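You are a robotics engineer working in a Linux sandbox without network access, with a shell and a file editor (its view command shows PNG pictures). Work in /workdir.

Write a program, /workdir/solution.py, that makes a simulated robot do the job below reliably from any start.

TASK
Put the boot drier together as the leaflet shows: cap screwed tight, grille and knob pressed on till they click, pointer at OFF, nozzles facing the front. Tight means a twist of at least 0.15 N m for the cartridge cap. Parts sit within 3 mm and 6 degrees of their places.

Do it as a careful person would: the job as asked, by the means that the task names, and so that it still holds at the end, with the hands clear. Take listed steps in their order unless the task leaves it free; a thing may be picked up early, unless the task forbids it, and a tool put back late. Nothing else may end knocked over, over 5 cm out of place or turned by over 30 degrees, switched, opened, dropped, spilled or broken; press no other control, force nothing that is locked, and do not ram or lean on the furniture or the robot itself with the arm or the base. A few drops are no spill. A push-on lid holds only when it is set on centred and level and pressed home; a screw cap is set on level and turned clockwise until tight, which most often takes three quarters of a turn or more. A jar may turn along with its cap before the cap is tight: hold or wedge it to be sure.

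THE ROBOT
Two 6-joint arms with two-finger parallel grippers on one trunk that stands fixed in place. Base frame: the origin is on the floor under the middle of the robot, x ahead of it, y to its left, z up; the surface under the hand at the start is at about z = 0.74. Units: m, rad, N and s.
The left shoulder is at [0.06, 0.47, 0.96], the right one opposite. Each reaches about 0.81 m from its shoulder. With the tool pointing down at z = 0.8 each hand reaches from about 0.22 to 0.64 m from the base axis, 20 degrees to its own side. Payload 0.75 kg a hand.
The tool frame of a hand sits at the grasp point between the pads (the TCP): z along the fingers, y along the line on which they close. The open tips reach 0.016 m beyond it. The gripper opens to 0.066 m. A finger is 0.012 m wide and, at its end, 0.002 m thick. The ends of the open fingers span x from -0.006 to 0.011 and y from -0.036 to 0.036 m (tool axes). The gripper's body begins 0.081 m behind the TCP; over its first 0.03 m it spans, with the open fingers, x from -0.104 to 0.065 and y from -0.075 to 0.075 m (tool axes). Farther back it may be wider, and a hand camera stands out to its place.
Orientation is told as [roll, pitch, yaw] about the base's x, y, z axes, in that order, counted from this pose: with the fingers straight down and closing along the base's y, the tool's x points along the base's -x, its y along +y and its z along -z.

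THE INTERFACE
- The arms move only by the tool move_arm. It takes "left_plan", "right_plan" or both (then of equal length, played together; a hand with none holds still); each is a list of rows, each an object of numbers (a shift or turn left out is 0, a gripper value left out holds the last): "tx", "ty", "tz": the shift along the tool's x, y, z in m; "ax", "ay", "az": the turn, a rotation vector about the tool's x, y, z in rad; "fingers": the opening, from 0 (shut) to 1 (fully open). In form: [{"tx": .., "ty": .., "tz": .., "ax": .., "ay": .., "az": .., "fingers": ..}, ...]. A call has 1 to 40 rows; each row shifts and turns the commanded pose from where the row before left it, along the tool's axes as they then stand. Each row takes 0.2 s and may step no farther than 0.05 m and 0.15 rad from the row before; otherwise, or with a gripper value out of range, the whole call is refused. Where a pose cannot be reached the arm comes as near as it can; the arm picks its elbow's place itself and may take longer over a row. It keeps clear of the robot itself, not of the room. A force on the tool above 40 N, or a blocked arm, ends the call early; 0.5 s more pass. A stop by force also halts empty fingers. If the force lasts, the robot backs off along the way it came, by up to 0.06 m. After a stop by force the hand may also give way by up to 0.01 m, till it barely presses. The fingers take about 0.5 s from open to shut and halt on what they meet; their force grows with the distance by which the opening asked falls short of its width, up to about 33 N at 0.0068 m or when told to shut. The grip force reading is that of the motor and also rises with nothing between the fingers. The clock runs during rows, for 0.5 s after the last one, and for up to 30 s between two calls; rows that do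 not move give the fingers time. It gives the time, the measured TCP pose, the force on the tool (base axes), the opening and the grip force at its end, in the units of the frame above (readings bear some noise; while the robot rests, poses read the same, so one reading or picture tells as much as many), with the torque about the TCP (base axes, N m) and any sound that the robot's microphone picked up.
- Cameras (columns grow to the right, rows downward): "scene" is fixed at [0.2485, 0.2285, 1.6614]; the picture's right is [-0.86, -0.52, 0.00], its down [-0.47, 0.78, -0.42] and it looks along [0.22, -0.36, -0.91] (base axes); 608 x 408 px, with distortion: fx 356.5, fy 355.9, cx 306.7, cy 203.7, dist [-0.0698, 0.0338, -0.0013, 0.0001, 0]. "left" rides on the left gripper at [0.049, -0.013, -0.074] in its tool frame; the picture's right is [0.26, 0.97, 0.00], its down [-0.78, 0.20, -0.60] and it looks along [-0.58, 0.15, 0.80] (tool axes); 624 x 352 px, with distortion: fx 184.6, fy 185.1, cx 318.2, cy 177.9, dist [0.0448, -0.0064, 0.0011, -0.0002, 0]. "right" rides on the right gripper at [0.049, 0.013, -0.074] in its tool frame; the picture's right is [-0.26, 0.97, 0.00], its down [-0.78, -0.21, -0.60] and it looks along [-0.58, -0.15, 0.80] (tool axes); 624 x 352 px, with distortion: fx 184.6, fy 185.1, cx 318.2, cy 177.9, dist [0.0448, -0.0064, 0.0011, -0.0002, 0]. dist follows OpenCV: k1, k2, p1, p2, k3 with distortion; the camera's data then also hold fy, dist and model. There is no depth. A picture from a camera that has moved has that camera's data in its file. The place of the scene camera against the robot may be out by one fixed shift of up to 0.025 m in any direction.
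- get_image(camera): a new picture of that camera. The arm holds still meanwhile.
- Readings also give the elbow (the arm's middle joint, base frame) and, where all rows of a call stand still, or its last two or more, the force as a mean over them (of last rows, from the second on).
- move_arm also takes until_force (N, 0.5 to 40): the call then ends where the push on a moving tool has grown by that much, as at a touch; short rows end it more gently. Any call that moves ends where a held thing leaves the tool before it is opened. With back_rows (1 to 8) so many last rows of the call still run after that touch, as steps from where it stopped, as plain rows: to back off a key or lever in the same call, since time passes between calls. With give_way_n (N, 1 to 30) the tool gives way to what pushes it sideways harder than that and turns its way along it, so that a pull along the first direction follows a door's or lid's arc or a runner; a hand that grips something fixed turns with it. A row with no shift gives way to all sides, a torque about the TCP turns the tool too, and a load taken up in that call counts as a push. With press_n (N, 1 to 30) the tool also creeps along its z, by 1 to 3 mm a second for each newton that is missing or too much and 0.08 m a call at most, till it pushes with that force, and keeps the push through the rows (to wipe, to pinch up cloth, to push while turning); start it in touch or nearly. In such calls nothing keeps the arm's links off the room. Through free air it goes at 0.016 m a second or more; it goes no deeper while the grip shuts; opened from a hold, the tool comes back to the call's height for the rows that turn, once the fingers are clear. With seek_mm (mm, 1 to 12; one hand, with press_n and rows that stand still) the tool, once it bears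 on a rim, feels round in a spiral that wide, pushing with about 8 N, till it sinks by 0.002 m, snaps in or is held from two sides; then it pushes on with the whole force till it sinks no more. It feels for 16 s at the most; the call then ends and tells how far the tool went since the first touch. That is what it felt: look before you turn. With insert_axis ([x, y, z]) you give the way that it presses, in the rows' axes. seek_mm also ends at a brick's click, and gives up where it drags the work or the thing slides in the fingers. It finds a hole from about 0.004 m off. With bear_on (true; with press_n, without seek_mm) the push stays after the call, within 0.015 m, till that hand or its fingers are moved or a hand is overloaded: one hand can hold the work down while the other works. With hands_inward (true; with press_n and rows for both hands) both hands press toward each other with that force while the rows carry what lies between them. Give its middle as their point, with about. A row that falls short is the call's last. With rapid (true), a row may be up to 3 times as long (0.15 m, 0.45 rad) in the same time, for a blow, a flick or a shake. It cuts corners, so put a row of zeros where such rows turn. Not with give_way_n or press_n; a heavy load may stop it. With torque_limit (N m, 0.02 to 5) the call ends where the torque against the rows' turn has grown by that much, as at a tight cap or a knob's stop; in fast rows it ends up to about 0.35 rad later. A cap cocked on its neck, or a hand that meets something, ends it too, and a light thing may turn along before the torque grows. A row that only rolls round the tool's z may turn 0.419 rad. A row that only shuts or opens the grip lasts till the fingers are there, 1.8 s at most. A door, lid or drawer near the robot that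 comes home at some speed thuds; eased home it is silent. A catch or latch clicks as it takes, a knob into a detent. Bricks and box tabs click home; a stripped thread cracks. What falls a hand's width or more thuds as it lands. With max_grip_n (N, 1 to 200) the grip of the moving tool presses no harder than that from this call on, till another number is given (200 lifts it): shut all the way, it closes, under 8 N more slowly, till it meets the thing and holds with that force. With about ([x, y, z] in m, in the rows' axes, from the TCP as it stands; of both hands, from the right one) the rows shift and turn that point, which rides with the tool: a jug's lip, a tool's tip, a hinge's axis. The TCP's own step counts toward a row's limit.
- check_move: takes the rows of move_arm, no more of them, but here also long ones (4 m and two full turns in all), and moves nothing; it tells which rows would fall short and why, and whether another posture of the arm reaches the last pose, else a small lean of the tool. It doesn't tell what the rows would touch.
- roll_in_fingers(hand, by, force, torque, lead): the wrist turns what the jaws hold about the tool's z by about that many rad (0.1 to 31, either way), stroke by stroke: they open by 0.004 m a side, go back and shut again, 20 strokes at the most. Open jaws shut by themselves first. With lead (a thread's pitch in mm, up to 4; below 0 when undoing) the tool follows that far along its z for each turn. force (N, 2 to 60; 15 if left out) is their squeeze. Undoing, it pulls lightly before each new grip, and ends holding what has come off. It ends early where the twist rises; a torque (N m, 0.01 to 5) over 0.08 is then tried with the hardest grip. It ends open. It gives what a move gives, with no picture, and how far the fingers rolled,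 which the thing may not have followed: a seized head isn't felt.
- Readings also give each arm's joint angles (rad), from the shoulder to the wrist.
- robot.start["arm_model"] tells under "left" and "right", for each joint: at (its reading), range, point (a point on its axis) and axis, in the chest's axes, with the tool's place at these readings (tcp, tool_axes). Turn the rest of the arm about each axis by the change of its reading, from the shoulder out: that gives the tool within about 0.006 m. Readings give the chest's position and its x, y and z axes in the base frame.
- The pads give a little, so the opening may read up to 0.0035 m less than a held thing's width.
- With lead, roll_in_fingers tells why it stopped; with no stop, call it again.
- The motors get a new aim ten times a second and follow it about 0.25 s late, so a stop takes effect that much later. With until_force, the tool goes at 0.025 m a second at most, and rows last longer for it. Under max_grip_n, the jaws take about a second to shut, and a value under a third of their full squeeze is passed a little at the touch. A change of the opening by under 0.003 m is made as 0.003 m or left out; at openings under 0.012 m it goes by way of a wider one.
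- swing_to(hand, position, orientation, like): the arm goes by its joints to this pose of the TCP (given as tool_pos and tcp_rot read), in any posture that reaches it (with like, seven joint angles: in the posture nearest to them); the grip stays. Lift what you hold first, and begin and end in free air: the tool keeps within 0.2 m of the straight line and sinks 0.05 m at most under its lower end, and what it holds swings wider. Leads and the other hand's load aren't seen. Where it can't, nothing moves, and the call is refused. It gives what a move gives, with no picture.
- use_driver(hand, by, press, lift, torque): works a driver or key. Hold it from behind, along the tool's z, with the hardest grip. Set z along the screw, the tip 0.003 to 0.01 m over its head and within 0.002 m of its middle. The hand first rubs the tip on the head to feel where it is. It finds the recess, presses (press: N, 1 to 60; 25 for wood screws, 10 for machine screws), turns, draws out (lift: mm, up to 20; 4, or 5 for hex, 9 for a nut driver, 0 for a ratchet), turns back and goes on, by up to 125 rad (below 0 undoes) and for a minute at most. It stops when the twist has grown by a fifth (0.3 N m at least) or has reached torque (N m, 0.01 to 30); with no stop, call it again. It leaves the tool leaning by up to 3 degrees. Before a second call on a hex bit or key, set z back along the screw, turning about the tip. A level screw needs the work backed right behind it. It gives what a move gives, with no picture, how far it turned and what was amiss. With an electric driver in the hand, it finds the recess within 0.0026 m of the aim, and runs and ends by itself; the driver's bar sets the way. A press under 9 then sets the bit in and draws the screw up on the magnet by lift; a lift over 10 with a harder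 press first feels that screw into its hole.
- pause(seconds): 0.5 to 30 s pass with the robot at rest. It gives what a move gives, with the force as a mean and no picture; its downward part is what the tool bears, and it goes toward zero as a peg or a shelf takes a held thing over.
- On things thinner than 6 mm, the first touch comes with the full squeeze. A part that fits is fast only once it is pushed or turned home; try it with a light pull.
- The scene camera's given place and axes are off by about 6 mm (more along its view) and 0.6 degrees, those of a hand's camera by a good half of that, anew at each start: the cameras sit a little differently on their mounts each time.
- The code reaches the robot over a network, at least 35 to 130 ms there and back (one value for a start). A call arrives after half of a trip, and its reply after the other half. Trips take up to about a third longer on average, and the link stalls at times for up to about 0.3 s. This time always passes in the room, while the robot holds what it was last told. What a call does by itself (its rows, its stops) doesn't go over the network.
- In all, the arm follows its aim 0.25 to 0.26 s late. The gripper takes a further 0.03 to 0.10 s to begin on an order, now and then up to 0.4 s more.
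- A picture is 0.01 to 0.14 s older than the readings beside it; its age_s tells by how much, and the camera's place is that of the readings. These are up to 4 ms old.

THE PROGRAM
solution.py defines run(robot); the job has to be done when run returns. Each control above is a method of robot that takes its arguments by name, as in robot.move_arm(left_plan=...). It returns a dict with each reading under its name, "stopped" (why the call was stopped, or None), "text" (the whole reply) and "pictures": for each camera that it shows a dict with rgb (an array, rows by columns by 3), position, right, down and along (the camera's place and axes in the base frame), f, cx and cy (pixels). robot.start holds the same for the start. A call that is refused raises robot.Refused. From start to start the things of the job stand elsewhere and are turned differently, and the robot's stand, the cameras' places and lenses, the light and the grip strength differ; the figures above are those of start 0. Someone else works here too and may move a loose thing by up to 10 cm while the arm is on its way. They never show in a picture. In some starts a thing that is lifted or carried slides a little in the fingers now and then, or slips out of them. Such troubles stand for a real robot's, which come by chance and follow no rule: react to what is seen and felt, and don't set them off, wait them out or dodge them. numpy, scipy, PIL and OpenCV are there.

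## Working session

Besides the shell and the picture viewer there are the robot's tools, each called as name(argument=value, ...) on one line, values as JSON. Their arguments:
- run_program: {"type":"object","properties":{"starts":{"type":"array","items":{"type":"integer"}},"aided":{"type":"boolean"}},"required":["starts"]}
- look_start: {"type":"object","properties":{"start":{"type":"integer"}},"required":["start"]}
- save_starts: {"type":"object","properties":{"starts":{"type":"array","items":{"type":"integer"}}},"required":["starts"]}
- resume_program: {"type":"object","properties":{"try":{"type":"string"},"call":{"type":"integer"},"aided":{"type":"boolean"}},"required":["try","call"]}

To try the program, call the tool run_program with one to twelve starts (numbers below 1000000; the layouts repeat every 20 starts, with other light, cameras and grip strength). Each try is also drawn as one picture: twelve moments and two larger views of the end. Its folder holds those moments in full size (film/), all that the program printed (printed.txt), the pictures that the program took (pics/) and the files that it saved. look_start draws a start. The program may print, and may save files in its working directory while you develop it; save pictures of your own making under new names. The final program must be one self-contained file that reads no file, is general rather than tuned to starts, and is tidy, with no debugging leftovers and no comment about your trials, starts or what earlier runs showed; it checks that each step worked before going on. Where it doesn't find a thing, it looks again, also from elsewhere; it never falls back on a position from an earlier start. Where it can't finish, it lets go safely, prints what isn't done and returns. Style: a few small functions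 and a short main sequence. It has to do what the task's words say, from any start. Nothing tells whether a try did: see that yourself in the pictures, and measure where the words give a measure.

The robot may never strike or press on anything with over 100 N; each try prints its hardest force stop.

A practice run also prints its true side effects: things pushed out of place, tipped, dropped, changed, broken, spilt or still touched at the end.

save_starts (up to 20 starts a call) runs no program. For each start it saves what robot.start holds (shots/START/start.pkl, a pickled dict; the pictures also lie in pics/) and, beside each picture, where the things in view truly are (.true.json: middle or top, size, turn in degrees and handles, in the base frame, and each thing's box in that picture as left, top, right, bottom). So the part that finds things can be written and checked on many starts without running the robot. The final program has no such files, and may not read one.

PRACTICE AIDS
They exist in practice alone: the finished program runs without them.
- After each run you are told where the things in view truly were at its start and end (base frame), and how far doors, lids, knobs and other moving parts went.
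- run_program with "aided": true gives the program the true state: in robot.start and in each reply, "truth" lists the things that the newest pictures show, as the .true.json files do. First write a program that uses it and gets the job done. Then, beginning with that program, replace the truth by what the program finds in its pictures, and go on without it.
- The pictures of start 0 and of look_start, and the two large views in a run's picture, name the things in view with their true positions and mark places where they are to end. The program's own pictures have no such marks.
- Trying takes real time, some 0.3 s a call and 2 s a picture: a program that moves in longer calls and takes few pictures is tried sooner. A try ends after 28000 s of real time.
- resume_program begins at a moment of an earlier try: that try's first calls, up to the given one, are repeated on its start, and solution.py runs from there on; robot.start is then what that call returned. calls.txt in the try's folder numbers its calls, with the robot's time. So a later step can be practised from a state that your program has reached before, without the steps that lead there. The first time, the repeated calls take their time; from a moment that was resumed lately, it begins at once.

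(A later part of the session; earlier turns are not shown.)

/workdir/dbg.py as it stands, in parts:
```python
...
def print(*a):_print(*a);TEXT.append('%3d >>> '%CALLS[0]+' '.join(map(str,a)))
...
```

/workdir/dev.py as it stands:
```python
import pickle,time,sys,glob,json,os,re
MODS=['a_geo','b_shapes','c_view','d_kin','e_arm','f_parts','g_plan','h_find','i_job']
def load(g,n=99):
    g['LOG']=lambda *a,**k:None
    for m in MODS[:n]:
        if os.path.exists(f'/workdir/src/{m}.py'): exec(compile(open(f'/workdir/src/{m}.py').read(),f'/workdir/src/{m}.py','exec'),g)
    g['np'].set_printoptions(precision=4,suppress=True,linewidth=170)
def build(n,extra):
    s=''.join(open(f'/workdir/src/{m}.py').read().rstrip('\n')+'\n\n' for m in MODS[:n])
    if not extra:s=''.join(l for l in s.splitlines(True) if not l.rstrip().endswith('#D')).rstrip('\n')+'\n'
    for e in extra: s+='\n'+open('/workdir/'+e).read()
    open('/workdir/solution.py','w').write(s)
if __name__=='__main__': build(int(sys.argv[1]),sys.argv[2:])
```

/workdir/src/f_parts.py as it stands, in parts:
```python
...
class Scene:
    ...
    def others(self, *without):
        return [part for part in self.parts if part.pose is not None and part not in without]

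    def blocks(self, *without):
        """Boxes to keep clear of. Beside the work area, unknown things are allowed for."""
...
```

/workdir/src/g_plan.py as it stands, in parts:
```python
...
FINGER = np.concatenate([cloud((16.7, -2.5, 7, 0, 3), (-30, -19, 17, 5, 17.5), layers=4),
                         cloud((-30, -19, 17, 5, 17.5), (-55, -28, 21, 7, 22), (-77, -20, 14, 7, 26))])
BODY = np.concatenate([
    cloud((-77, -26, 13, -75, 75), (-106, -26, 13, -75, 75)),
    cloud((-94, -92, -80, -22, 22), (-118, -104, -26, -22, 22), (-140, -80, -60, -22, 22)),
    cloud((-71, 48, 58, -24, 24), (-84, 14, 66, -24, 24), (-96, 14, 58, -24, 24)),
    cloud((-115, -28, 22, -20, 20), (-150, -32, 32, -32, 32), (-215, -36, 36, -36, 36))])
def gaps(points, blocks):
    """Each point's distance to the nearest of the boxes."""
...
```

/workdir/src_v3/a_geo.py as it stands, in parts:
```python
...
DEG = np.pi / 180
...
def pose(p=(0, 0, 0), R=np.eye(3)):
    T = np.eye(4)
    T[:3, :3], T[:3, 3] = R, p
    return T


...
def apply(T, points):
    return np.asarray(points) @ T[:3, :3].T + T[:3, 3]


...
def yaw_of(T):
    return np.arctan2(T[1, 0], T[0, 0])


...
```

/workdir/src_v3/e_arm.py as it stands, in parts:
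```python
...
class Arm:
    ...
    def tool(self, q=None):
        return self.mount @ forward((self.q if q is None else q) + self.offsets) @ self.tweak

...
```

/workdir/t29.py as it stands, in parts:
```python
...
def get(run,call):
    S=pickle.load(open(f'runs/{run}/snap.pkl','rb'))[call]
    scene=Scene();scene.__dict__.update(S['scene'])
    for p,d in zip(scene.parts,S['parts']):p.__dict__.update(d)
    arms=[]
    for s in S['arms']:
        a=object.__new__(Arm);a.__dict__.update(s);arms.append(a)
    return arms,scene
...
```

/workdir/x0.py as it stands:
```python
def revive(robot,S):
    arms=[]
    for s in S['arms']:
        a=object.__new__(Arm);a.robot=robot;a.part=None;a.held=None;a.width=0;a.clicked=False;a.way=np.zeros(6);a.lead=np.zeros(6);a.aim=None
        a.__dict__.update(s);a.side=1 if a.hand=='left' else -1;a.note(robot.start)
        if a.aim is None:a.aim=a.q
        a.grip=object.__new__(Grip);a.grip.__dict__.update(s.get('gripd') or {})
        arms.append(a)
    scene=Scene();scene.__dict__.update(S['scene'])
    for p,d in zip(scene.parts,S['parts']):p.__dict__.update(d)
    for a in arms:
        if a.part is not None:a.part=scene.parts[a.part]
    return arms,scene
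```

```bash
cd /workdir && grep -v -E " (at|settle) " runs/025_start120/log.txt | cut -c1-190 | sed -n '14,200p'
```

```text
 35    sight 0.89 264 [-0.4  0.5  0.8  0.2  0.1  0.1] #0
 37    sight 0.88 290 [ 0.2 -0.1  0.1  0.2  0.   0.1] #1
 39    sight 0.92 251 [ 0.1  0.1  0.1  0.   0.  -0.1] #2
 41    sight 0.93 289 [-0.4  0.3 -0.3  0.  -0.  -0.1] #3
 43    shut 40.7 of 42.0
 46    held 0.89 297 [ 0.   0.1  0.2 -0.9  0.1  0.1] slid 0.90 297 [ 0.   0.1  0.2 -1.1  0.   0.1]  #4
 46    drier 0.72 510 [-1.2 -0.   0.9  0.3  0.  -0.1]
 48    held 0.90 296 [ 0.  -0.   0.  -0.3  0.  -0. ] slid 0.90 296 [-0.  -0.   0.1 -0.3 -0.2 -0.1]  #5
 48    drier 0.71 533 [-1.2  0.   1.2  0.2  0.1 -0.2]
 54    dip [2.4 0.7 3.2] [4.2, -3.2, 4.3]
 55       [move_arm] the left tool went since the first touch: [-0.0018, 0.0016, -0.008] / stopped in row 3 (left hand): it sank and bears again, or is held from two sides; the commanded pos
 55    seek [ 0.7  0.2 -9.6]
 56    lower 0.5 [-9.9, 9.6, 7.1]
 59    drier 0.77 626 [-0.8  2.2  1.2  0.2 -0.1  0. ]
 59    after 0.81 213 [-0.7 -0.5 -0.9 -0.1 -0.1  0. ] other 0.83 211 [-0.2 -1.3 -1.4 -2.7 -1.5 -0.1] #6
 59 grille left angle 0 w 51 h 8 aside 8 ahead 0 lean -22 open 66 cost 2.3 to [  0.   40.1  60.3 180. ]
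 62    sight 0.93 395 [-0.5  0.2  0.8  0.  -0.  -0. ] #7
 64    sight 0.92 446 [ 0.  -0.1  0.1  0.  -0.1  0. ] #8
 66    sight 0.94 503 [ 0.2  0.  -0.3  0.  -0.1  0.1] #9
 68    sight 0.90 575 [-0.1  0.2  0.1  0.   0.1  0.1] #10
 74    shut 54.6 of 51.0
 75 >>> Trying again: the fingers missed the grille
 81   find grille 0.91 [-192.1  -21.4    0.6   -0.1]
 81 grille left angle 0 w 51 h 8 aside 8 ahead 0 lean -15 open 66 cost 1.5 to [  80. -140.    0.  180.]
 84    sight 0.90 402 [-0.  -0.2  0.5  0.  -0.   0.3] #11
 86    sight 0.89 450 [-0.1  0.2  0.3  0.  -0.  -0.1] #12
 88    sight 0.87 510 [-0.2  0.1 -0.3  0.   0.   0.1] #13
 90    sight 0.84 574 [ 0.2  0.1  0.2  0.   0.  -0. ] #14
 93    shut 50.1 of 51.0
 96    held 0.79 672 [-0.1  0.1 -0.2 -0.  -0.3 -0.1] slid 0.79 672 [-0.1  0.1 -0.2 -0.  -0.4 -0.2]  #15
 99    lower 0.9 [-4.4, 11.8, 10.9]
102    sight 0.94 484 [-0.3 -0.   0.4  0.  -0.1  0.2] #16
102 grille right angle 0 w 51 h 8 aside 8 ahead 0 lean -22 open 66 cost 0.8 to [ 0.  40.1 60.3  0. ]
106    sight 0.91 394 [-1.4  0.7 -0.6  0.   0.  -0.2] #17
108    sight 0.93 425 [ 0.2 -0.1 -0.5 -0.   0.   0.1] #18
110    sight 0.94 454 [ 0.1 -0.  -0.1  0.   0.1 -0.1] #19
112    sight 0.93 509 [-0.1 -0.3  0.3  0.   0.1 -0.1] #20
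114    shut 50.1 of 51.0
117    held 0.76 552 [-0.2 -0.1 -1.8  0.  -2.1 -0. ] slid 0.78 553 [-0.2 -0.1 -1.7 -0.  -2.9  0. ]  #21
117    drier 0.75 594 [-0.   2.2  0.2  0.2 -0.1  0.1]
119    held 0.90 553 [-0.1  0.   0.1 -0.2 -1.   0.1] slid 0.91 554 [-0.1  0.   0.2 -0.2 -1.2  0.1]  #22
119    drier 0.73 623 [-0.2  1.9  0.1  0.1 -0.   0.1]
121    dip [ 0.6 -1.  -5.8] [-2.7, -1.4, 2.5]
122    held 0.86 556 [ 0.   0.1  0.3 -0.1 -0.6  0.1] slid 0.86 556 [ 0.   0.1  0.3 -0.1 -0.7  0.1]  #23
122    drier 0.70 620 [-0.1  2.1 -0.   0.1 -0.1  0.1]
122    askew 0.4 [ 0.7 -1.2  4.8 -0.  -0.5  0.4]
123       [move_arm] heard: snap
123    press 14 [15.1 42.7 83.3] [-8.5, -8.9, 18.3] True
127    drier 0.81 540 [-0.1  2.1  0.3  0.4 -0.   0.2]
127    after 0.92 407 [ 0.1  0.1  0.5 -0.2 -0.5  0.1] other 0.92 429 [ 0.2  0.   0.7 -0.4 -0.9  0.2] #24
127 cartridge left angle 15 w 25 h 44 aside 0 ahead 0 lean 15 open 41 cost 0.2 to [-97. -40.  30.   0.]
131    sight 0.83 83 [ 0.7  1.   0.1  0.1 -0.1  0. ] #25
133    sight 0.80 87 [-0.1 -0.6  0.5  0.1 -0.   0. ] #26
135    sight 0.77 96 [-0.1  0.   0.4  0.1 -0.   0. ] #27
137    sight 0.78 107 [ 0.   0.4  0.2  0.1 -0.1 -0. ] #28
139    shut 23.5 of 25.0
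142    held 0.74 107 [ 1.2  0.   0.3  0.2  0.8 -0. ] slid 0.77 103 [ 1.7  0.2 -0.  -0.1  1.2 -0.1]  #29
142    drier 0.85 491 [-0.2  2.4  1.4 -0.1  0.1  0.1]
144    held 0.79 107 [ 0.2  0.2  0.  -0.2  0.4 -0.1] slid 0.79 106 [ 0.3  0.2 -0.1 -0.3  0.5 -0.1]  #30
144    drier 0.84 513 [-0.2  2.6  1.5 -0.   0.1  0.1]
150    dip [ 0.3 -0.5 -6.1] [0.7, -1.0, 4.4]
152    lower 0.8 [-1.3, 2.1, 16.0]
155    drier 0.82 596 [0.9 2.3 0.9 0.2 0.1 0.2]
155    after 0.92 51 [-0.   0.5  0.7 -0.2 -0.2 -0. ] other 0.94 52 [-1.2  0.4  1.7  0.1  0.3  0. ] #31
155 cap left angle 135 w 42 h 17 aside -2 ahead 0 lean -15 open 58 cost 0.5 to [-280.   60.    0. -105.]
158    sight 0.92 73 [ 0.1  0.7  0.9 -0.   0.  -0. ] #32
160    sight 0.87 79 [-0.2  0.2  0.4  0.  -0.  -0. ] #33
162    sight 0.89 88 [-0.  -0.2 -0.   0.  -0.  -0. ] #34
164    sight 0.86 99 [-0.   0.3 -0.1  0.  -0.   0. ] #35
166    shut 39.6 of 42.0
169    held 0.75 134 [-0.4  0.2  0.1 -0.2  0.1 -0.3] slid 0.76 135 [-0.4  0.2  0.  -0.2  0.1 -0.1]  #36
172    lower 1.2 [-8.7, 4.8, 9.5]
175    sight 0.90 80 [-0.1  0.4  1.3 -0.   0.  -0. ] #37
175 cap left angle 150 w 42 h 17 aside -2 ahead 0 lean 0 open 58 cost 0.0 to [ -97.   -40.    60.5 -135. ]
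178    sight 0.84 97 [-0.6  0.  -0.5 -0.1 -0.1 -0. ] #38
180    sight 0.85 107 [ 0.1 -0.   0.3 -0.  -0.   0. ] #39
182    sight 0.83 123 [-0.  -0.1  0.   0.   0.1 -0. ] #40
184    sight 0.82 140 [-0.2  0.   0.3  0.   0.1  0. ] #41
186    shut 40.3 of 42.0
189    held 0.69 159 [-0.6 -0.1  0.6  0.1 -0.4 -0.1] slid 0.69 159 [-0.6 -0.1  0.6  0.1 -0.6 -0. ]  #42
189    drier 0.86 594 [ 0.   1.9  1.1  0.1  0.1 -0. ]
191    held 0.68 159 [ 0.   0.2  0.  -0.2  0.  -0.3] slid 0.67 159 [ 0.   0.1 -0.  -0.3 -0.  -0.2]  #43
191    drier 0.89 628 [-0.1  2.2  1.1  0.2  0.1  0.1]
197    dip [ 1.3  0.2 -0.1] [2.0, -2.5, 7.9]
198       [move_arm] the left tool went since the first touch: [-0.0024, -0.0007, -0.0045]
198    seek [ 2.3 -1.8 -5.8]
199    stroke 1.57 [-96.7 -42.7  92.5] [-0.39, -0.27, 0.08] [-11.7, 6.9, 10.4] 39.3
206    stroke 3.13 [-96.7 -42.2  88.5] [-0.44, -0.17, 0.09] [-6.6, 3.1, 8.3] 40.5
211    stroke 3.13 [-98.1 -39.2  93.1] [0.06, -0.02, 0.04] [3.6, -5.1, -3.1] 40.5
217    stroke 3.13 [-98.6 -37.8  89.9] [-0.38, 0.08, 0.14] [-4.6, 2.1, 4.7] 40.5
222       [move_arm] stopped in row 24 (left hand): the torque grew by the amount asked; the commanded pose is now the measured one
222    stroke 1.94 [-98.6 -37.9  91.8] [-0.22, -0.1, -0.17] [-4.1, 3.0, -0.6] 40.5
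228       [move_arm] stopped in row 3 (left hand): the torque grew by the amount asked; the commanded pose is now the measured one
228    stroke 0.04 [-97.8 -37.7  90.7] [-0.29, -0.12, -0.33] [-3.2, 4.2, -1.9] 40.5
231    drier 0.90 632 [-1.1  1.9  0.8  0.2  0.1  0. ]
231    after 0.84 105 [ 0.1 -0.1  0.6  0.1 -0.2  0. ] other 0.84 102 [ 0.1  0.1  0.7  0.6 -0.2 -0. ] #44
231 drip catcher right angle 0 w 50 h 13 aside 0 ahead 0 lean 8 open 66 cost 0.1 to [  0.  -40.   53.5 180. ]
235    sight 0.71 422 [ 1.4 -0.1  0.1  0.   0.   1.1] #45
237    sight 0.69 456 [-0.1 -0.1  0.1  0.1  0.1 -0. ] #46
239    sight 0.67 504 [-0.1 -0.   0.2 -0.  -0.1 -0.1] #47
241    sight 0.73 555 [ 0.1 -0.1 -0.1  0.   0.3 -0. ] #48
243    shut 48.9 of 50.0
245       [move_arm] stopped in row 12 (right hand): the held thing left the tool; the commanded pose is now the measured one
245 >>> Trying again: the drip catcher is not in the fingers
249   find drip catcher 0.27 [135.7 174.2  -0.3 173.4]
251   find drip catcher 0.26 [ 144.4 -198.9   -0.2 -179.1]
254   find drip catcher 0.46 [-229.8  187.7   -0.1 -127.6]
256   find drip catcher 0.24 [-257.   -15.6    0.1 -163.1]
258   find drip catcher 0.26 [-265.4  -15.3   -0.  -124. ]
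260   find drip catcher 0.24 [-328.5 -162.    -0.1  -90.4]
262   find drip catcher 0.24 [-335.6  129.8    0.1   89.4]
262   find drip catcher 0.24 [-335.6  129.8    0.1   89.4]
265   find drip catcher 0.24 [-335.6  129.8    0.1   89.4]
267   find drip catcher 0.24 [-335.6  129.8    0.1   89.4]
269   find drip catcher 0.24 [-335.6  129.8    0.1   89.4]
271   find drip catcher 0.24 [-335.6  129.8    0.1   89.4]
274   find drip catcher 0.24 [-335.6  129.8    0.1   89.4]
276   find drip catcher 0.24 [-335.   129.6    0.1   89.4]
278   find drip catcher 0.24 [-335.   129.6    0.1   89.4]
280   find drip catcher 0.22 [-339.7 -161.8    0.    89.5]
282   find drip catcher 0.22 [-339.7 -161.8    0.    89.5]
282   find drip catcher 0.24 [-328.3  128.5    0.1   89.6]
285   find drip catcher 0.24 [-328.3  128.5    0.1   89.6]
287   find drip catcher 0.22 [-328.6  130.4   -0.    89.5]
289   find drip catcher 0.24 [-328.4  128.5    0.1   88.9]
291   find drip catcher 0.25 [-328.1  130.    -0.1   88.9]
295   find drip catcher 0.32 [137.7  20.6  -0.2 153.3]
297   find drip catcher 0.26 [ 146.6  -16.5    0.1 -117.8]
300   find drip catcher 0.27 [-279.7   19.9   -0.   -81.4]
302   find drip catcher 0.28 [-255.6  -18.1   -0.   178.1]
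304   find drip catcher 0.19 [-362.6 -137.1    0.2   -0.6]
306   find drip catcher 0.23 [-328.5  127.8    0.    89.8]
308   find drip catcher 0.23 [-328.5  127.8    0.    89.8]
308   find drip catcher 0.23 [-328.5  127.8    0.    89.8]
311   find drip catcher 0.23 [-328.5  127.8    0.    89.8]
313   find drip catcher 0.23 [-328.5  127.8    0.    89.8]
315   find drip catcher 0.23 [-328.5  127.8    0.    89.8]
317   find drip catcher 0.23 [-328.5  127.8    0.    89.8]
320   find drip catcher 0.25 [-338.9 -162.2    0.1   89.1]
322   find drip catcher 0.21 [-338.6 -162.     0.    89. ]
324   find drip catcher 0.22 [-330.  -162.    -0.    90.1]
326   find drip catcher 0.23 [-327.9  134.3    0.    89.3]
328   find drip catcher 0.24 [-327.9  134.3    0.    89.3]
328   find drip catcher 0.25 [-328.2  128.3   -0.    89.3]
331   find drip catcher 0.25 [-328.2  128.3   -0.    89.3]
333   find drip catcher 0.23 [-339.5 -162.    -0.    89.4]
335   find drip catcher 0.24 [-328.4  128.2    0.    89. ]
337   find drip catcher 0.23 [-328.   130.1   -0.1   88.9]
337 >>> Stopped: the drip catcher is not to be found
```

View /workdir/runs/025_start120/film.png

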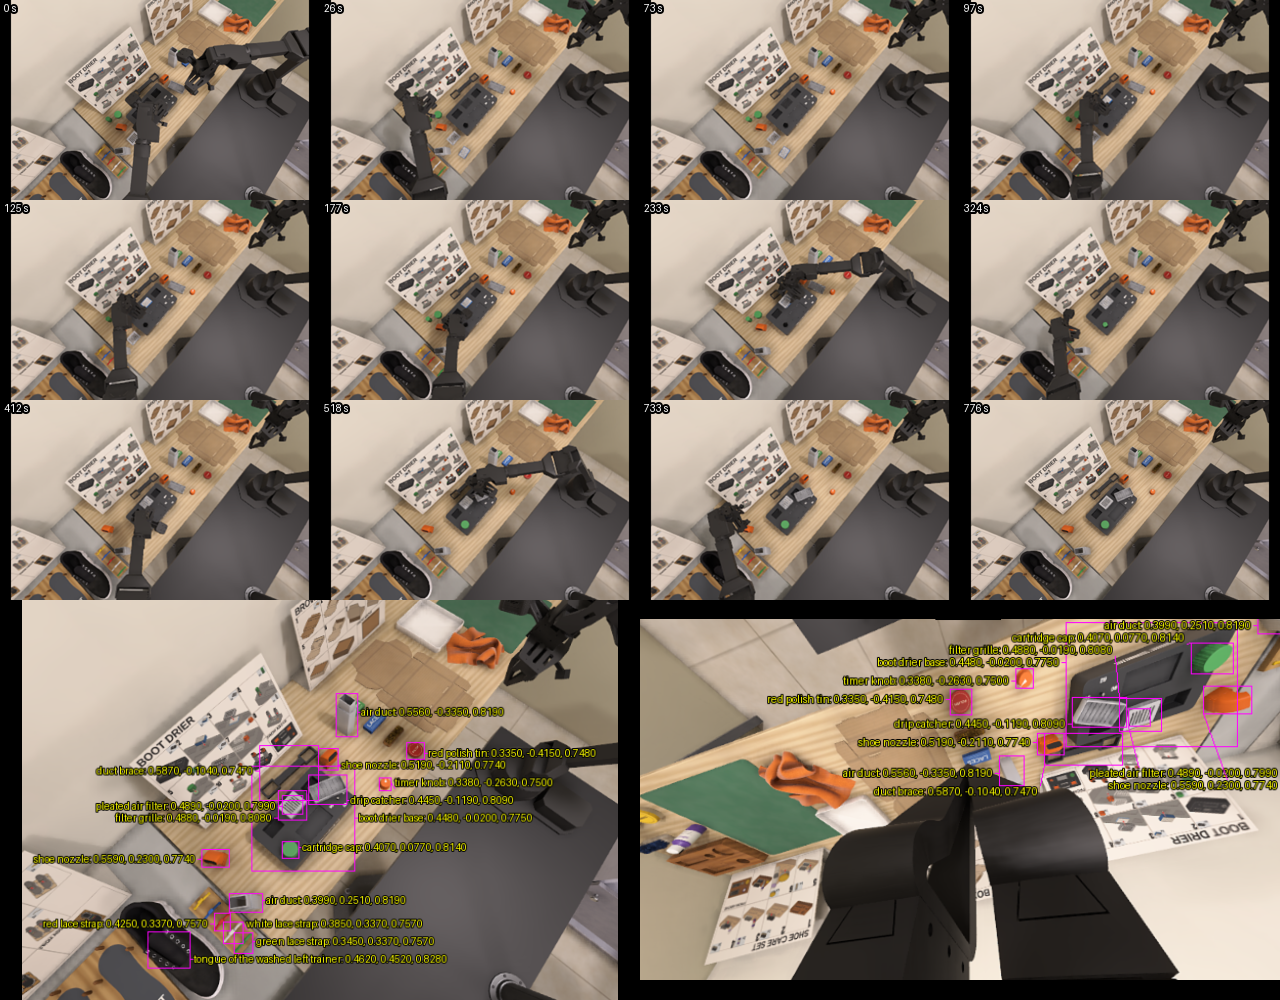

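```bash
cd /workdir && grep -v -E " (at|settle) " runs/025_start127/log.txt | cut -c1-170 | grep -B14 -A12 "Trying again"; echo ======; grep -v -E " (at|settle) " runs/025_start122/log.txt | cut -c1-170 | grep -B8 -A8 "Trying again"
```

```text
271    after 0.80 109 [-0.9  0.3  0.1 -0.  -0.1 -0.6] other 0.83 108 [-1.1  0.3  0.4 -0.1  0.1 -0.7] #51
274    from [ 98.5 -43.3 104.8]
275    press 14 [ 98.3 -42.   99.3] [-0.5, 0.1, 18.9] False
276       [move_arm] heard: snap
276    press 22 [ 98.5 -42.3  98.6] [-3.6, -4.0, 26.8] True
280    drier 0.81 570 [0.6 0.6 0.5 0.6 0.  0.6]
280    after 0.80 99 [-0.4  0.2  0.2 -0.3  0.2 -0.7] other 0.84 99 [-0.6  0.1  0.5 -1.   0.6 -0.5] #52
280 air duct right angle 0 w 36 h 110 aside 0 ahead 0 lean 8 open 52 cost 0.1 to [ 80.   40.1  34.  180. ]
283    sight 0.77 262 [-0.9  0.7  1.5  0.2 -0.1 -0.3] #53
285    sight 0.76 305 [-0.   0.3  0.3  0.   0.   0.1] #54
287    sight 0.74 342 [ 0.2 -0.   0.  -0.  -0.1 -0.1] #55
289    sight 0.75 383 [ 0.  -0.1  0.2 -0.   0.   0.1] #56
291    shut 35.2 of 36.0
293       [move_arm] stopped in row 10 (right hand): the held thing left the tool; the commanded pose is now the measured one
293 >>> Trying again: the air duct is not in the fingers
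299   find air duct 0.67 [211.7 106.7   0.9 137.7]
299 air duct right angle 0 w 36 h 110 aside 0 ahead 0 lean 8 open 52 cost 0.1 to [ 80.   40.1  34.  180. ]
302    sight 0.69 276 [ 0.3  0.1  0.9  0.1 -0.1 -0.5] #57
304    sight 0.71 301 [-0.1  0.3  0.2 -0.  -0.   0. ] #58
306    sight 0.62 337 [ 0.3 -0.3  0.  -0.1  0.  -0.1] #59
308    sight 0.60 383 [ 0.2 -0.6  0.1 -0.1  0.1 -0.1] #60
310    shut 35.2 of 36.0
313    held 0.70 450 [-0.5  0.2 -0.   0.3 -0.1 -0.1] slid 0.70 450 [-0.5  0.2 -0.   0.3 -0.1 -0.1]  #61
313    drier 0.69 427 [ 1.5 -0.1  1.3  0.5 -0.2  0.5]
315    held 0.66 450 [ 0.  -0.   0.1 -0.  -0.1 -0.1] slid 0.66 451 [ 0.  -0.   0.1 -0.  -0.1 -0. ]  #62
315    drier 0.73 399 [ 1.2  0.2  1.2  0.3 -0.3  0.4]
321    dip [ 0.5 -0.2 -6.2] [7.4, 4.7, 3.1]
======
 32   find filter 0.66 [-46.7 139.2  -0.1 149. ]
 32   find cartridge 0.75 [-265.1  127.8   -0.1   12. ]
 32   find knob 0.80 [ 211.9 -159.9    0.   168.6]
 32 filter right angle 0 w 42 h 14 aside -6 ahead 0 lean 22 open 50 cost 3.5 to [  0.   40.1  50.  180. ]
 35    sight 0.80 173 [ 1.8 -1.9  1.2 -0.  -0.1  0.2] #0
 37    sight 0.82 193 [-0.1 -0.2  0.2 -0.  -0.2 -0.1] #1
 39    sight 0.79 208 [ 0.1  0.1  0.1 -0.  -0.1  0.1] #2
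 41    sight 0.77 235 [ 0.5 -0.5  0.2 -0.  -0.  -0.1] #3
 46 >>> Trying again: the hand doesn't get to the filter
 48 filter right angle 180 w 42 h 14 aside 0 ahead 0 lean -22 open 50 cost 3.0 to [  0.   40.1  50.  180. ]
 51    sight 0.93 190 [ 0.8 -0.6  0.7  0.  -0.   1.1] #4
 53    sight 0.95 188 [ 0.   0.2  0.  -0.   0.  -0.1] #5
 55    sight 0.92 228 [ 0.2 -0.1  0.3  0.  -0.  -0. ] #6
 57    sight 0.90 255 [ 0.3 -0.1 -0.1  0.  -0.   0. ] #7
 59    shut 40.7 of 42.0
 62    held 0.92 256 [-0.3 -0.1  0.3  0.6 -0.  -0.3] slid 0.92 255 [-0.3 -0.1  0.3  0.7 -0.  -0.3]  #8
 62    drier 0.42 624 [ 3.3 -5.2  1.9 -1.3 -0.2 -0.4]
--
350    after 0.58 222 [-0.  -1.1 -0.6 -1.   0.  -0.2] other 0.72 222 [-0.6 -1.4  0.2  0.   0.4  0.1] #82
350 shoe nozzle left angle 90 w 50 h 12 aside 0 ahead 0 lean 8 open 66 cost 0.5 to [-76.6  32.8 172.   -0.6]
354    sight 0.78 211 [-0.7  0.2  0.7 -0.2 -0.1  0.2] #83
356    sight 0.72 235 [-0.6  0.3  0.3 -0.1  0.2  0.3] #84
359 shoe nozzle left angle 270 w 50 h 12 aside 0 ahead 0 lean -8 open 66 cost 0.5 to [-76.6  32.8 172.   -0.6]
362    sight 0.83 86 [ 0.   2.7  0.1 -0.1  0.1  0.6] #85
364    sight 0.76 97 [ 2.2  0.5  1.4  0.2  0.1 -0.3] #86
366    sight 0.19 147 [ 0.9  5.6  0.3  0.  -0.   4.4] #87
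366 >>> Trying again: the shoe nozzle is no longer where it was
372   find shoe nozzle 0.73 [-186.9   47.9    0.3  -47.9]
372 shoe nozzle left angle 90 w 50 h 12 aside 0 ahead 0 lean 8 open 66 cost 0.2 to [-76.6  32.8 172.   -0.6]
375    sight 0.75 218 [-0.5  0.5  0.5 -0.2  0.   0.8] #88
377    sight 0.80 255 [ 0.1 -0.   0.3 -0.1  0.   0.1] #89
379    sight 0.76 302 [ 0.1 -0.4  0.4  0.1 -0.   0. ] #90
381    sight 0.77 365 [-0.3 -0.1  0.3 -0.   0.1 -0.1] #91
383    shut 48.7 of 49.5
386    held 0.65 451 [ 0.3 -0.1 -0.2 -0.2 -0.  -0.4] slid 0.65 451 [ 0.4 -0.  -0.2 -0.2  0.  -0.3]  #92
```

```bash
cd /workdir && for s in 125 129; do grep -v -E " (at|settle|sight|drier) " runs/025_start$s/log.txt | cut -c1-170 | grep -B22 -A16 "sit right"; echo =====; done
```

```text
177    held 0.64 620 [ 0.   0.  -0.1 -0.4 -0.1  0. ] slid 0.65 627 [-0.3  0.1 -0.9 -0.8 -1.7 -0.1]  #34
180    dip [ 1.1 -0.5 -5.6] [-2.4, -2.7, 5.8]
181    lower 0.8 [-1.7, -2.6, 6.0]
184    after 0.82 297 [-0.4  0.6  0.4 -0.2  0.2  0.1] other 0.77 363 [-0.8  1.9  2.2  5.3  0.2  0. ] #35
184 knob right angle 210 w 32 h 10 aside 0 ahead 0 lean -8 open 48 cost 0.1 to [ 97.2 -44.   61.    0. ]
195    shut 30.0 of 31.5
198    held 0.76 152 [-0.9  0.1  0.5  0.   0.7 -1.5] slid 0.77 154 [-0.9  0.   0.3 -0.2  1.3 -1.6]  #40
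200    held 0.79 154 [-0.1  0.1  0.3 -0.   0.1  0.2] slid 0.81 154 [-0.1  0.1  0.4 -0.2  0.3  0.1]  #41
206    dip [-0.9  0.2 -1.6] [-6.0, -9.6, 6.1]
207       [move_arm] the right tool went since the first touch: [0.0, -0.0004, -0.0065] / stopped in row 3 (right hand): it sank and bears again, or is held from two side
207    seek [-0.3 -0.1 -8. ]
208    held 0.52 153 [0.2 0.1 0.1 0.1 0.5 0.9] slid 0.80 159 [-0.1 -0.   0.5  0.4  5.  -3.3] !SLID #42
208    askew -3.3 [ 0.4  0.5  1.6  2.4 -4.2 -3.2]
210    held 0.77 158 [-0.   0.   0.1  0.1  0.  -0.1] slid 0.78 158 [-0.   0.   0.1  0.2 -0.  -0.2]  #43
210    askew -0.0 [ 0.8  0.3  2.3  2.2 -4.4  0.1]
211    press 6 [ 94.6 -44.4  85. ] [2.8, 3.8, 11.1] False
213    held 0.80 158 [-0.  -0.  -0.   0.1 -0.3 -0.1] slid 0.81 159 [-0.  -0.  -0.1  0.1 -0.5  0.3]  #44
213    askew 0.1 [ 0.4  0.9  1.2  2.4 -3.8  0.2]
214    press 12 [ 94.5 -44.4  84.6] [-3.6, -4.0, 17.2] False
217    on top right angle 30 w 0 h 28 aside 0 ahead 0 lean 0 open 0
219    after 0.82 110 [-0.7  0.1  0.2 -0.1 -0.1 -5.9] other 0.84 109 [-0.8  0.   0.7 -0.3  0.1 -5.9] #45
221    after 0.83 98 [-0.5  0.1  0.1 -0.2  0.1 -4.6] other 0.84 98 [-0.7  0.   0.6 -0.5  0.4 -5.3] #46
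221 >>> Trying again: the knob doesn't sit right for pressing
221 knob right angle 180 w 32 h 10 aside 0 ahead 0 lean 0 open 48 cost 0.0 to [ 97.2 -44.   61.    0. ]
232    shut 29.5 of 31.5
235    held 0.79 146 [ 0.1  0.1 -0.4 -0.   0.7 -0.2] slid 0.81 145 [ 0.2  0.1 -0.5 -0.1  1.1 -0.2]  #51
237    held 0.83 147 [-0.1  0.   0.3 -0.   0.1 -0.5] slid 0.83 147 [-0.1  0.   0.3 -0.   0.1 -0.5]  #52
239    dip [ 0.6  0.3 -4.5] [1.8, -0.1, 3.8]
240    held 0.84 148 [ 0.   0.   0.1 -0.1 -0.1 -0.3] slid 0.84 148 [ 0.   0.   0.1 -0.1 -0.2 -0.3]  #53
240    askew -0.3 [ 0.1  0.3  4.7  0.2  0.5 -0.3]
241    press 6 [ 96.  -42.3  86.3] [-0.8, -2.3, 12.5] False
243    held 0.80 146 [ 0.1 -0.  -0.1 -0.  -0.1  0.1] slid 0.81 146 [ 0.1 -0.  -0.1 -0.  -0.2  0.1]  #54
243    askew -0.2 [-0.2  0.3  1.3  0.1  0.6 -0.2]
244    press 12 [ 95.8 -42.3  86.2] [-2.0, -2.6, 16.7] False
247    on top right angle 30 w 0 h 28 aside 0 ahead 0 lean 0 open 0
249    after 0.82 111 [-0.6  0.  -0.  -0.2 -0.   0.2] other 0.82 112 [-0.7 -0.1  0.3 -0.5  0.1 -0. ] #55
255    from [ 97.8 -40.  108.3]
256       [move_arm] heard: snap
256    press 14 [ 97.  -39.1  98.3] [0.2, -0.9, 20.8] True
=====
189    dip [-0.2 -0.3 -5. ] [-7.3, -9.9, -0.2]
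190    lower 1.0 [7.5, 7.6, 9.7]
193    after 0.81 259 [ 0.1 -0.2  0.6  0.1  0.2  0.1] other 0.82 259 [ 0.1 -0.1  0.7  0.3  0.3  0.1] #35
193 knob right angle 120 w 32 h 10 aside 0 ahead 0 lean 8 open 48 cost 0.1 to [ 97.2 -44.   61.    0. ]
198 >>> Trying again: the knob is no longer where it was
202   find knob 0.48 [191.2 -88.7   0.2  56.3]
202 knob right angle 180 w 32 h 10 aside 0 ahead 0 lean 8 open 48 cost 0.1 to [ 97.2 -44.   61.    0. ]
213    shut 29.4 of 31.5
216    held 0.46 152 [-1.   0.6  0.1  0.1  0.2 -1.2] slid 0.84 149 [-0.5  0.  -3.9  0.1  0.9  0.8] !SLID #42
218    held 0.84 149 [-0.   0.   0.1  0.1 -0.1  0. ] slid 0.83 149 [-0.   0.   0.1  0.1 -0.2  0.1]  #43
222    dip [-0.3  0.2 -2. ] [-3.7, -5.7, 7.0]
223       [move_arm] the right tool went since the first touch: [-0.0004, 0.0, -0.0068] / stopped in row 3 (right hand): it sank and bears again, or is held from two side
223    seek [-0.7  0.1 -8.7]
224    held 0.87 151 [-0.1  0.1  0.4 -0.1 -0.4 -0.3] slid 0.85 152 [-0.2  0.1  0.5 -0.1 -0.5 -0.4]  #44
224    askew -0.4 [-0.4 -0.1  0.7  0.5  1.  -0.4]
225    press 6 [ 96.  -42.1  88.1] [-0.9, -3.4, 12.3] False
227    held 0.84 152 [-0.   0.   0.1 -0.   0.3 -0.2] slid 0.85 151 [-0.   0.   0.1 -0.1  0.5 -0.3]  #45
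227    askew -0.6 [-0.5 -0.1  0.6  0.6  0.8 -0.6]
228    press 12 [ 95.8 -42.   87.9] [-5.0, -7.7, 16.5] False
231    on top right angle 105 w 0 h 28 aside 0 ahead 0 lean 8 open 0
233    after 0.89 111 [ 0.5 -0.8 -0.9  0.3  0.  -3.3] other 0.91 110 [ 0.6 -0.5 -1.7  0.4 -0.1 -3.3] #46
235    after 0.91 102 [ 0.5 -0.7 -0.6  0.3  0.1 -3. ] other 0.90 101 [ 0.5 -0.6 -1.   0.4  0.1 -3.1] #47
235 >>> Trying again: the knob doesn't sit right for pressing
235 knob right angle 180 w 32 h 10 aside 0 ahead 0 lean 8 open 48 cost 0.1 to [ 97.2 -44.   61.    0. ]
248    shut 29.4 of 31.5
251    held 0.74 146 [ 0.4 -0.  -0.3  0.3  0.2  0.5] slid 0.76 146 [ 0.4 -0.  -0.3  0.3  0.5  0.2]  #52
253    held 0.80 145 [ 0.1 -0.  -0.1  0.   0.3 -0.3] slid 0.80 145 [ 0.1 -0.  -0.1  0.   0.4 -0.3]  #53
258    dip [-1.1  0.4 -1. ] [-4.1, -6.1, 7.0]
259       [move_arm] the right tool went since the first touch: [-0.0003, -0.0006, -0.0073] / stopped in row 3 (right hand): it sank and bears again, or is held from two 
259    seek [-0.5  0.2 -8.1]
260    held 0.86 146 [-0.1  0.1  0.4 -0.  -0.3 -0.6] slid 0.85 148 [-0.2  0.1  0.5  0.  -0.3 -0.6]  #54
260    askew -0.5 [-0.4 -0.2  0.7  0.5  0.5 -0.5]
261    press 6 [ 97.7 -42.2  86. ] [-0.4, -1.3, 12.5] False
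263    held 0.86 149 [-0.   0.   0.1  0.   0.  -0. ] slid 0.85 148 [-0.   0.   0.1 -0.1 -0.  -0.1]  #55
263    askew -0.5 [-0.5 -0.2  0.6  0.5  0.6 -0.5]
264    press 12 [ 97.6 -42.1  85.8] [-3.8, -5.5, 15.1] False
267    on top right angle 105 w 0 h 28 aside 0 ahead 0 lean 8 open 0
269    after 0.88 114 [ 0.4 -0.8 -0.7  0.3  0.1  0.9] other 0.89 114 [ 0.4 -0.6 -1.2  0.3  0.1  1.1] #56
271    from [ 96.5 -43.5 104.1]
=====
```

```bash
cd /workdir && sed -n '12,40p' runs/025_start122/log.txt | cut -c1-200; grep -n -B6 -A6 "passed its limit" runs/025_start122/log.txt | cut -c1-220; cat t29.py t28.py; grep -v "^ *[0-9]* *\(sight\|held\|drier\)" runs/025_start120/log.txt | sed -n '30,55p' | cut -c1-200
```

```text
 32   find knob 0.80 [ 211.9 -159.9    0.   168.6]
 32 filter right angle 0 w 42 h 14 aside -6 ahead 0 lean 22 open 50 cost 3.5 to [  0.   40.1  50.  180. ]
 35    sight 0.80 173 [ 1.8 -1.9  1.2 -0.  -0.1  0.2] #0
 36    at 52 [-1.  -0.6 -0.4]
 37    sight 0.82 193 [-0.1 -0.2  0.2 -0.  -0.2 -0.1] #1
 38    at 34 [ 0.8 -0.4  0.2]
 39    sight 0.79 208 [ 0.1  0.1  0.1 -0.  -0.1  0.1] #2
 40    at 16 [0.6 2.6 1.2]
 41    sight 0.77 235 [ 0.5 -0.5  0.2 -0.  -0.  -0.1] #3
 42     settle [-0.1  3.6  6.9]
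 43     settle [1.6 4.1 6. ]
 44     settle [-0.3  4.9  5.8]
 45     settle [0.4 3.7 6.4]
 46    at 0 [1.5 3.  6.9]
 46 >>> Trying again: the hand doesn't get to the filter
 48 filter right angle 180 w 42 h 14 aside 0 ahead 0 lean -22 open 50 cost 3.0 to [  0.   40.1  50.  180. ]
 51    sight 0.93 190 [ 0.8 -0.6  0.7  0.  -0.   1.1] #4
 52    at 52 [-0.9  1.3 11.4]
 53    sight 0.95 188 [ 0.   0.2  0.  -0.   0.  -0.1] #5
 54    at 34 [ 0.8  1.2 -1.7]
 55    sight 0.92 228 [ 0.2 -0.1  0.3  0.  -0.  -0. ] #6
 56    at 16 [ 0.2  0.9 -0.4]
 57    sight 0.90 255 [ 0.3 -0.1 -0.1  0.  -0.   0. ] #7
 58     settle [-1.1  0.3  0.7]
 58    at 0 [-1.1  0.3  0.7]
 59    shut 40.7 of 42.0
 62    held 0.92 256 [-0.3 -0.1  0.3  0.6 -0.  -0.3] slid 0.92 255 [-0.3 -0.1  0.3  0.7 -0.  -0.3]  #8
 62    drier 0.42 624 [ 3.3 -5.2  1.9 -1.3 -0.2 -0.4]
 62    !drier moved? 0.74 624 [ 2.9 -8.2  1.8  0.3 -0.2 -0.6]
288-350    drier 0.63 1239 [ 0.3  0.   1.3 -0.5 -0.2  0.4]
289-350    after 0.58 222 [-0.  -1.1 -0.6 -1.   0.  -0.2] other 0.72 222 [-0.6 -1.4  0.2  0.   0.4  0.1] #82
290-350 shoe nozzle left angle 90 w 50 h 12 aside 0 ahead 0 lean 8 open 66 cost 0.5 to [-76.6  32.8 172.   -0.6]
291-354    sight 0.78 211 [-0.7  0.2  0.7 -0.2 -0.1  0.2] #83
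292-355    at 52 [23.9 -7.  21.6]
293-356    sight 0.72 235 [-0.6  0.3  0.3 -0.1  0.2  0.3] #84
294:357       [move_arm] stopped in row 5 (left hand): the force on the tool passed its limit at 40 N (the readings are from after the stop); the commanded pose is now the measured one
295:357 >>> Trying again: the left hand stopped: stopped in row 5 (left hand): the force on the tool passed its limit at 40 N (the readings are from after the stop); the commanded pose is now the measured one
296-359 shoe nozzle left angle 270 w 50 h 12 aside 0 ahead 0 lean -8 open 66 cost 0.5 to [-76.6  32.8 172.   -0.6]
297-362    sight 0.83 86 [ 0.   2.7  0.1 -0.1  0.1  0.6] #85
298-363    at 52 [-19.5  17.8   5.1]
299-364    sight 0.76 97 [ 2.2  0.5  1.4  0.2  0.1 -0.3] #86
300-365    at 34 [-0.7 -1.4 -4.5]
301-366    sight 0.19 147 [ 0.9  5.6  0.3  0.  -0.   4.4] #87
from dev import *
load(globals(),9)
exec(open('x0.py').read())
class R:pass
def get(run,call):
    S=pickle.load(open(f'runs/{run}/snap.pkl','rb'))[call]
    scene=Scene();scene.__dict__.update(S['scene'])
    for p,d in zip(scene.parts,S['parts']):p.__dict__.update(d)
    arms=[]
    for s in S['arms']:
        a=object.__new__(Arm);a.__dict__.update(s);arms.append(a)
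    return arms,scene
if __name__=='__main__':
  for run,call,i in (('020_start66',124,0),('020_start66',136,0),('020_start64',332,1)):
    arms,scene=get(run,call);a=arms[i];T=a.tool()
    print(run,call,'q',a.q.round(2),'tool',T[:3,3]*1000,'room',np.array(room(a,a.q,scene.blocks(),a.opening))*1000)
    for p in scene.parts:
        top=apply(inv(T)@p.pose,lattice([-p.size[0]/2,p.size[0]/2],[-p.size[1]/2,p.size[1]/2],[p.size[2]]))*1000
        if p.size[2]>0.06 or p.name=='brace':
            if norm(top[:,:2]).min()<150:print('  ',p.name,p.fitted,top.round(0).tolist())
    print('  leaflet top',apply(inv(T)@scene.leaflet@pose(R=rot(0,-20*DEG)),lattice([-.21,0,.21],[0],[.305])).round(3).tolist())
def probe(run,call,i):
    arms,scene=get(run,call);a=arms[i];T=a.tool()
    print(run,call,'q',a.q.round(2),'tool',(T[:3,3]*1000).round(),'room',(np.array(room(a,a.q,scene.blocks(),a.opening))*1000).round(),'open',a.opening)
    for p in scene.parts:
        top=apply(inv(T)@p.pose,lattice([-p.size[0]/2,p.size[0]/2],[-p.size[1]/2,p.size[1]/2],[p.size[2]]))*1000
        if norm(top[:,:2]).min()<110:print('  ',p.name,p.fitted,top.round(0).astype(int).tolist())
from dev import *
load(globals(),9)
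out=[]
for a in sys.argv[1:]:
    run,k=a.split(':');P=pickle.load(open(f'runs/{run}/log.pkl','rb'));im=np.asarray(P[int(k)]['pic']['rgb']).copy();cv2.putText(im,a,(4,16),0,0.5,(255,255,0));out.append(im)
if len(out)%2:out.append(out[0]*0)
cv2.imwrite('v/a.png',np.vstack([np.hstack(out[i:i+2]) for i in range(0,len(out),2)])[...,::-1])
 63    at 52 [0.1 0.6 0.5]
 65    at 34 [ 1.6 -0.7 -0.2]
 67    at 16 [-1.4  0.9 -0.5]
 69     settle [-0.9  4.8  4.4]
 70     settle [-0.9  1.9  4.3]
 71     settle [-1.4  2.4  4.2]
 72     settle [-1.5  2.1  4.6]
 73    at 0 [-0.9  2.4  3.9]
 74       [move_arm] stopped in row 1 (left hand): the force on the tool passed its limit at 42 N (the readings are from after the stop); the commanded pose is now the measured one
 74    shut 54.6 of 51.0
 75 >>> Trying again: the fingers missed the grille
 81   find grille 0.91 [-192.1  -21.4    0.6   -0.1]
 81 grille left angle 0 w 51 h 8 aside 8 ahead 0 lean -15 open 66 cost 1.5 to [  80. -140.    0.  180.]
 85    at 52 [-0.5  2.2  2.1]
 87    at 34 [-1.1  0.6 -0.8]
 89    at 16 [ 0.1 -0.6  1.2]
 91     settle [-2.2 -0.8 -2.7]
 92     settle [ 1.1  1.5 -0.4]
 92    at 0 [ 1.1  1.5 -0.4]
 93    shut 50.1 of 51.0
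 97     settle [-0.7  2.5  1.3]
 99    lower 0.9 [-4.4, 11.8, 10.9]
102 grille right angle 0 w 51 h 8 aside 8 ahead 0 lean -22 open 66 cost 0.8 to [ 0.  40.1 60.3  0. ]
107    at 52 [ 0.3 -1.8 -5.4]
109    at 34 [-1.   0.5  2.7]
111    at 16 [-1.9  1.2  4.2]
```

```bash
cd /workdir && cat > t33.py <<'EOF'
from t29 import *
def worst(run,call,i):
    arms,scene=get(run,call);a=arms[i];T=a.tool()
    print(run,call,'q',a.q.round(2),'tool',(T[:3,3]*1000).round(),'z',T[:3,2].round(2),'open',a.opening)
    B=scene.blocks();names=['bench','stand','L1','L2','R','wall','poster','leaflet','deck','neck','shaft']+[p.name for p in scene.others()]
    finger=FINGER+[0,a.opening/2,0];F=np.concatenate([finger,finger*[1,-1,1]])
    for nm,P in(('body',BODY),('fing',F)):
        for k,n in enumerate(names):
            g=gaps(apply(T,P),(B[0][k:k+1],B[1][k:k+1]))
            if g.min()<0.02:print('   ',nm,n,round(g.min()*1000,1),(P[g.argmin()]*1000).round())
if __name__=='__main__':
  for r,c,i in(('025_start122',46,1),('025_start122',357,0),('025_start122',366,0),('025_start120',75,0)):worst(r,c,i)
  arms,scene=get('025_start122',350)
  for p in scene.parts:print(p.name,p.fitted,(p.pose[:3,3]*1000).round(),round(yaw_of(p.pose)/DEG))
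EOF
python3 t33.py; python3 t28.py 025_start122:3 025_start122:83 025_start122:84 025_start122:85 025_start122:87 025_start120:10
```

```text
025_start122 46 q [ 0.81  1.12  0.72  0.1   0.93 -0.24] tool [-38. 141.  37.] z [-0.33  0.21 -0.92] open 0.0491
    body deck 19.7 [ 58.  24. -71.]
    fing bench 18.5 [ 7. 28. 17.]
    fing deck 8.4 [ 18.  44. -38.]
    fing filter 0.2 [ 7. 25. 17.]
025_start122 357 q [-0.7   0.49  1.66 -0.03  0.83 -0.18] tool [-173.   60.  100.] z [ 0.13  0.15 -0.98] open 0.0651
    body air duct 3.4 [-26. -75. -77.]
    body brace 10.1 [-16. -75. -77.]
    fing air duct 17.6 [-28. -55. -55.]
    fing brace 15.6 [-28. -55. -55.]
    fing shoe nozzle 10.7 [ 7. 36. 17.]
025_start122 366 q [-0.67  0.58  1.66  0.02  0.83  2.88] tool [-195.   62.   57.] z [ 0.05  0.11 -0.99] open 0.0651
025_start120 75 q [-0.85  0.91  1.2   0.34  1.33  0.59] tool [-180.  -21.   24.] z [-0.37  0.01 -0.93] open 0.0657
    body deck 17.1 [-92. -22. -94.]
    body neck 16.5 [-80. -22. -94.]
    fing bench 7.0 [ -2. -36.  17.]
    fing deck 4.1 [-28. -55. -55.]
    fing shoe nozzle 9.2 [ 18.  52. -38.]
filter True [ 3. 32. 50.] 179
grille True [ 3. 32. 60.] -1
cartridge True [-95. -47.  30.] -1
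cap True [-95. -47.  60.] -61
drip catcher True [  2. -48.  54.] -1
knob True [100. -53.  61.] -1
air duct True [83. 31. 34.] 179
air duct True [-77.  33.  34.] 179
brace True [  3.  32. 159.] -1
shoe nozzle True [ 83.  31. 172.] -1
shoe nozzle False [-193.   68.   -0.] -26
```

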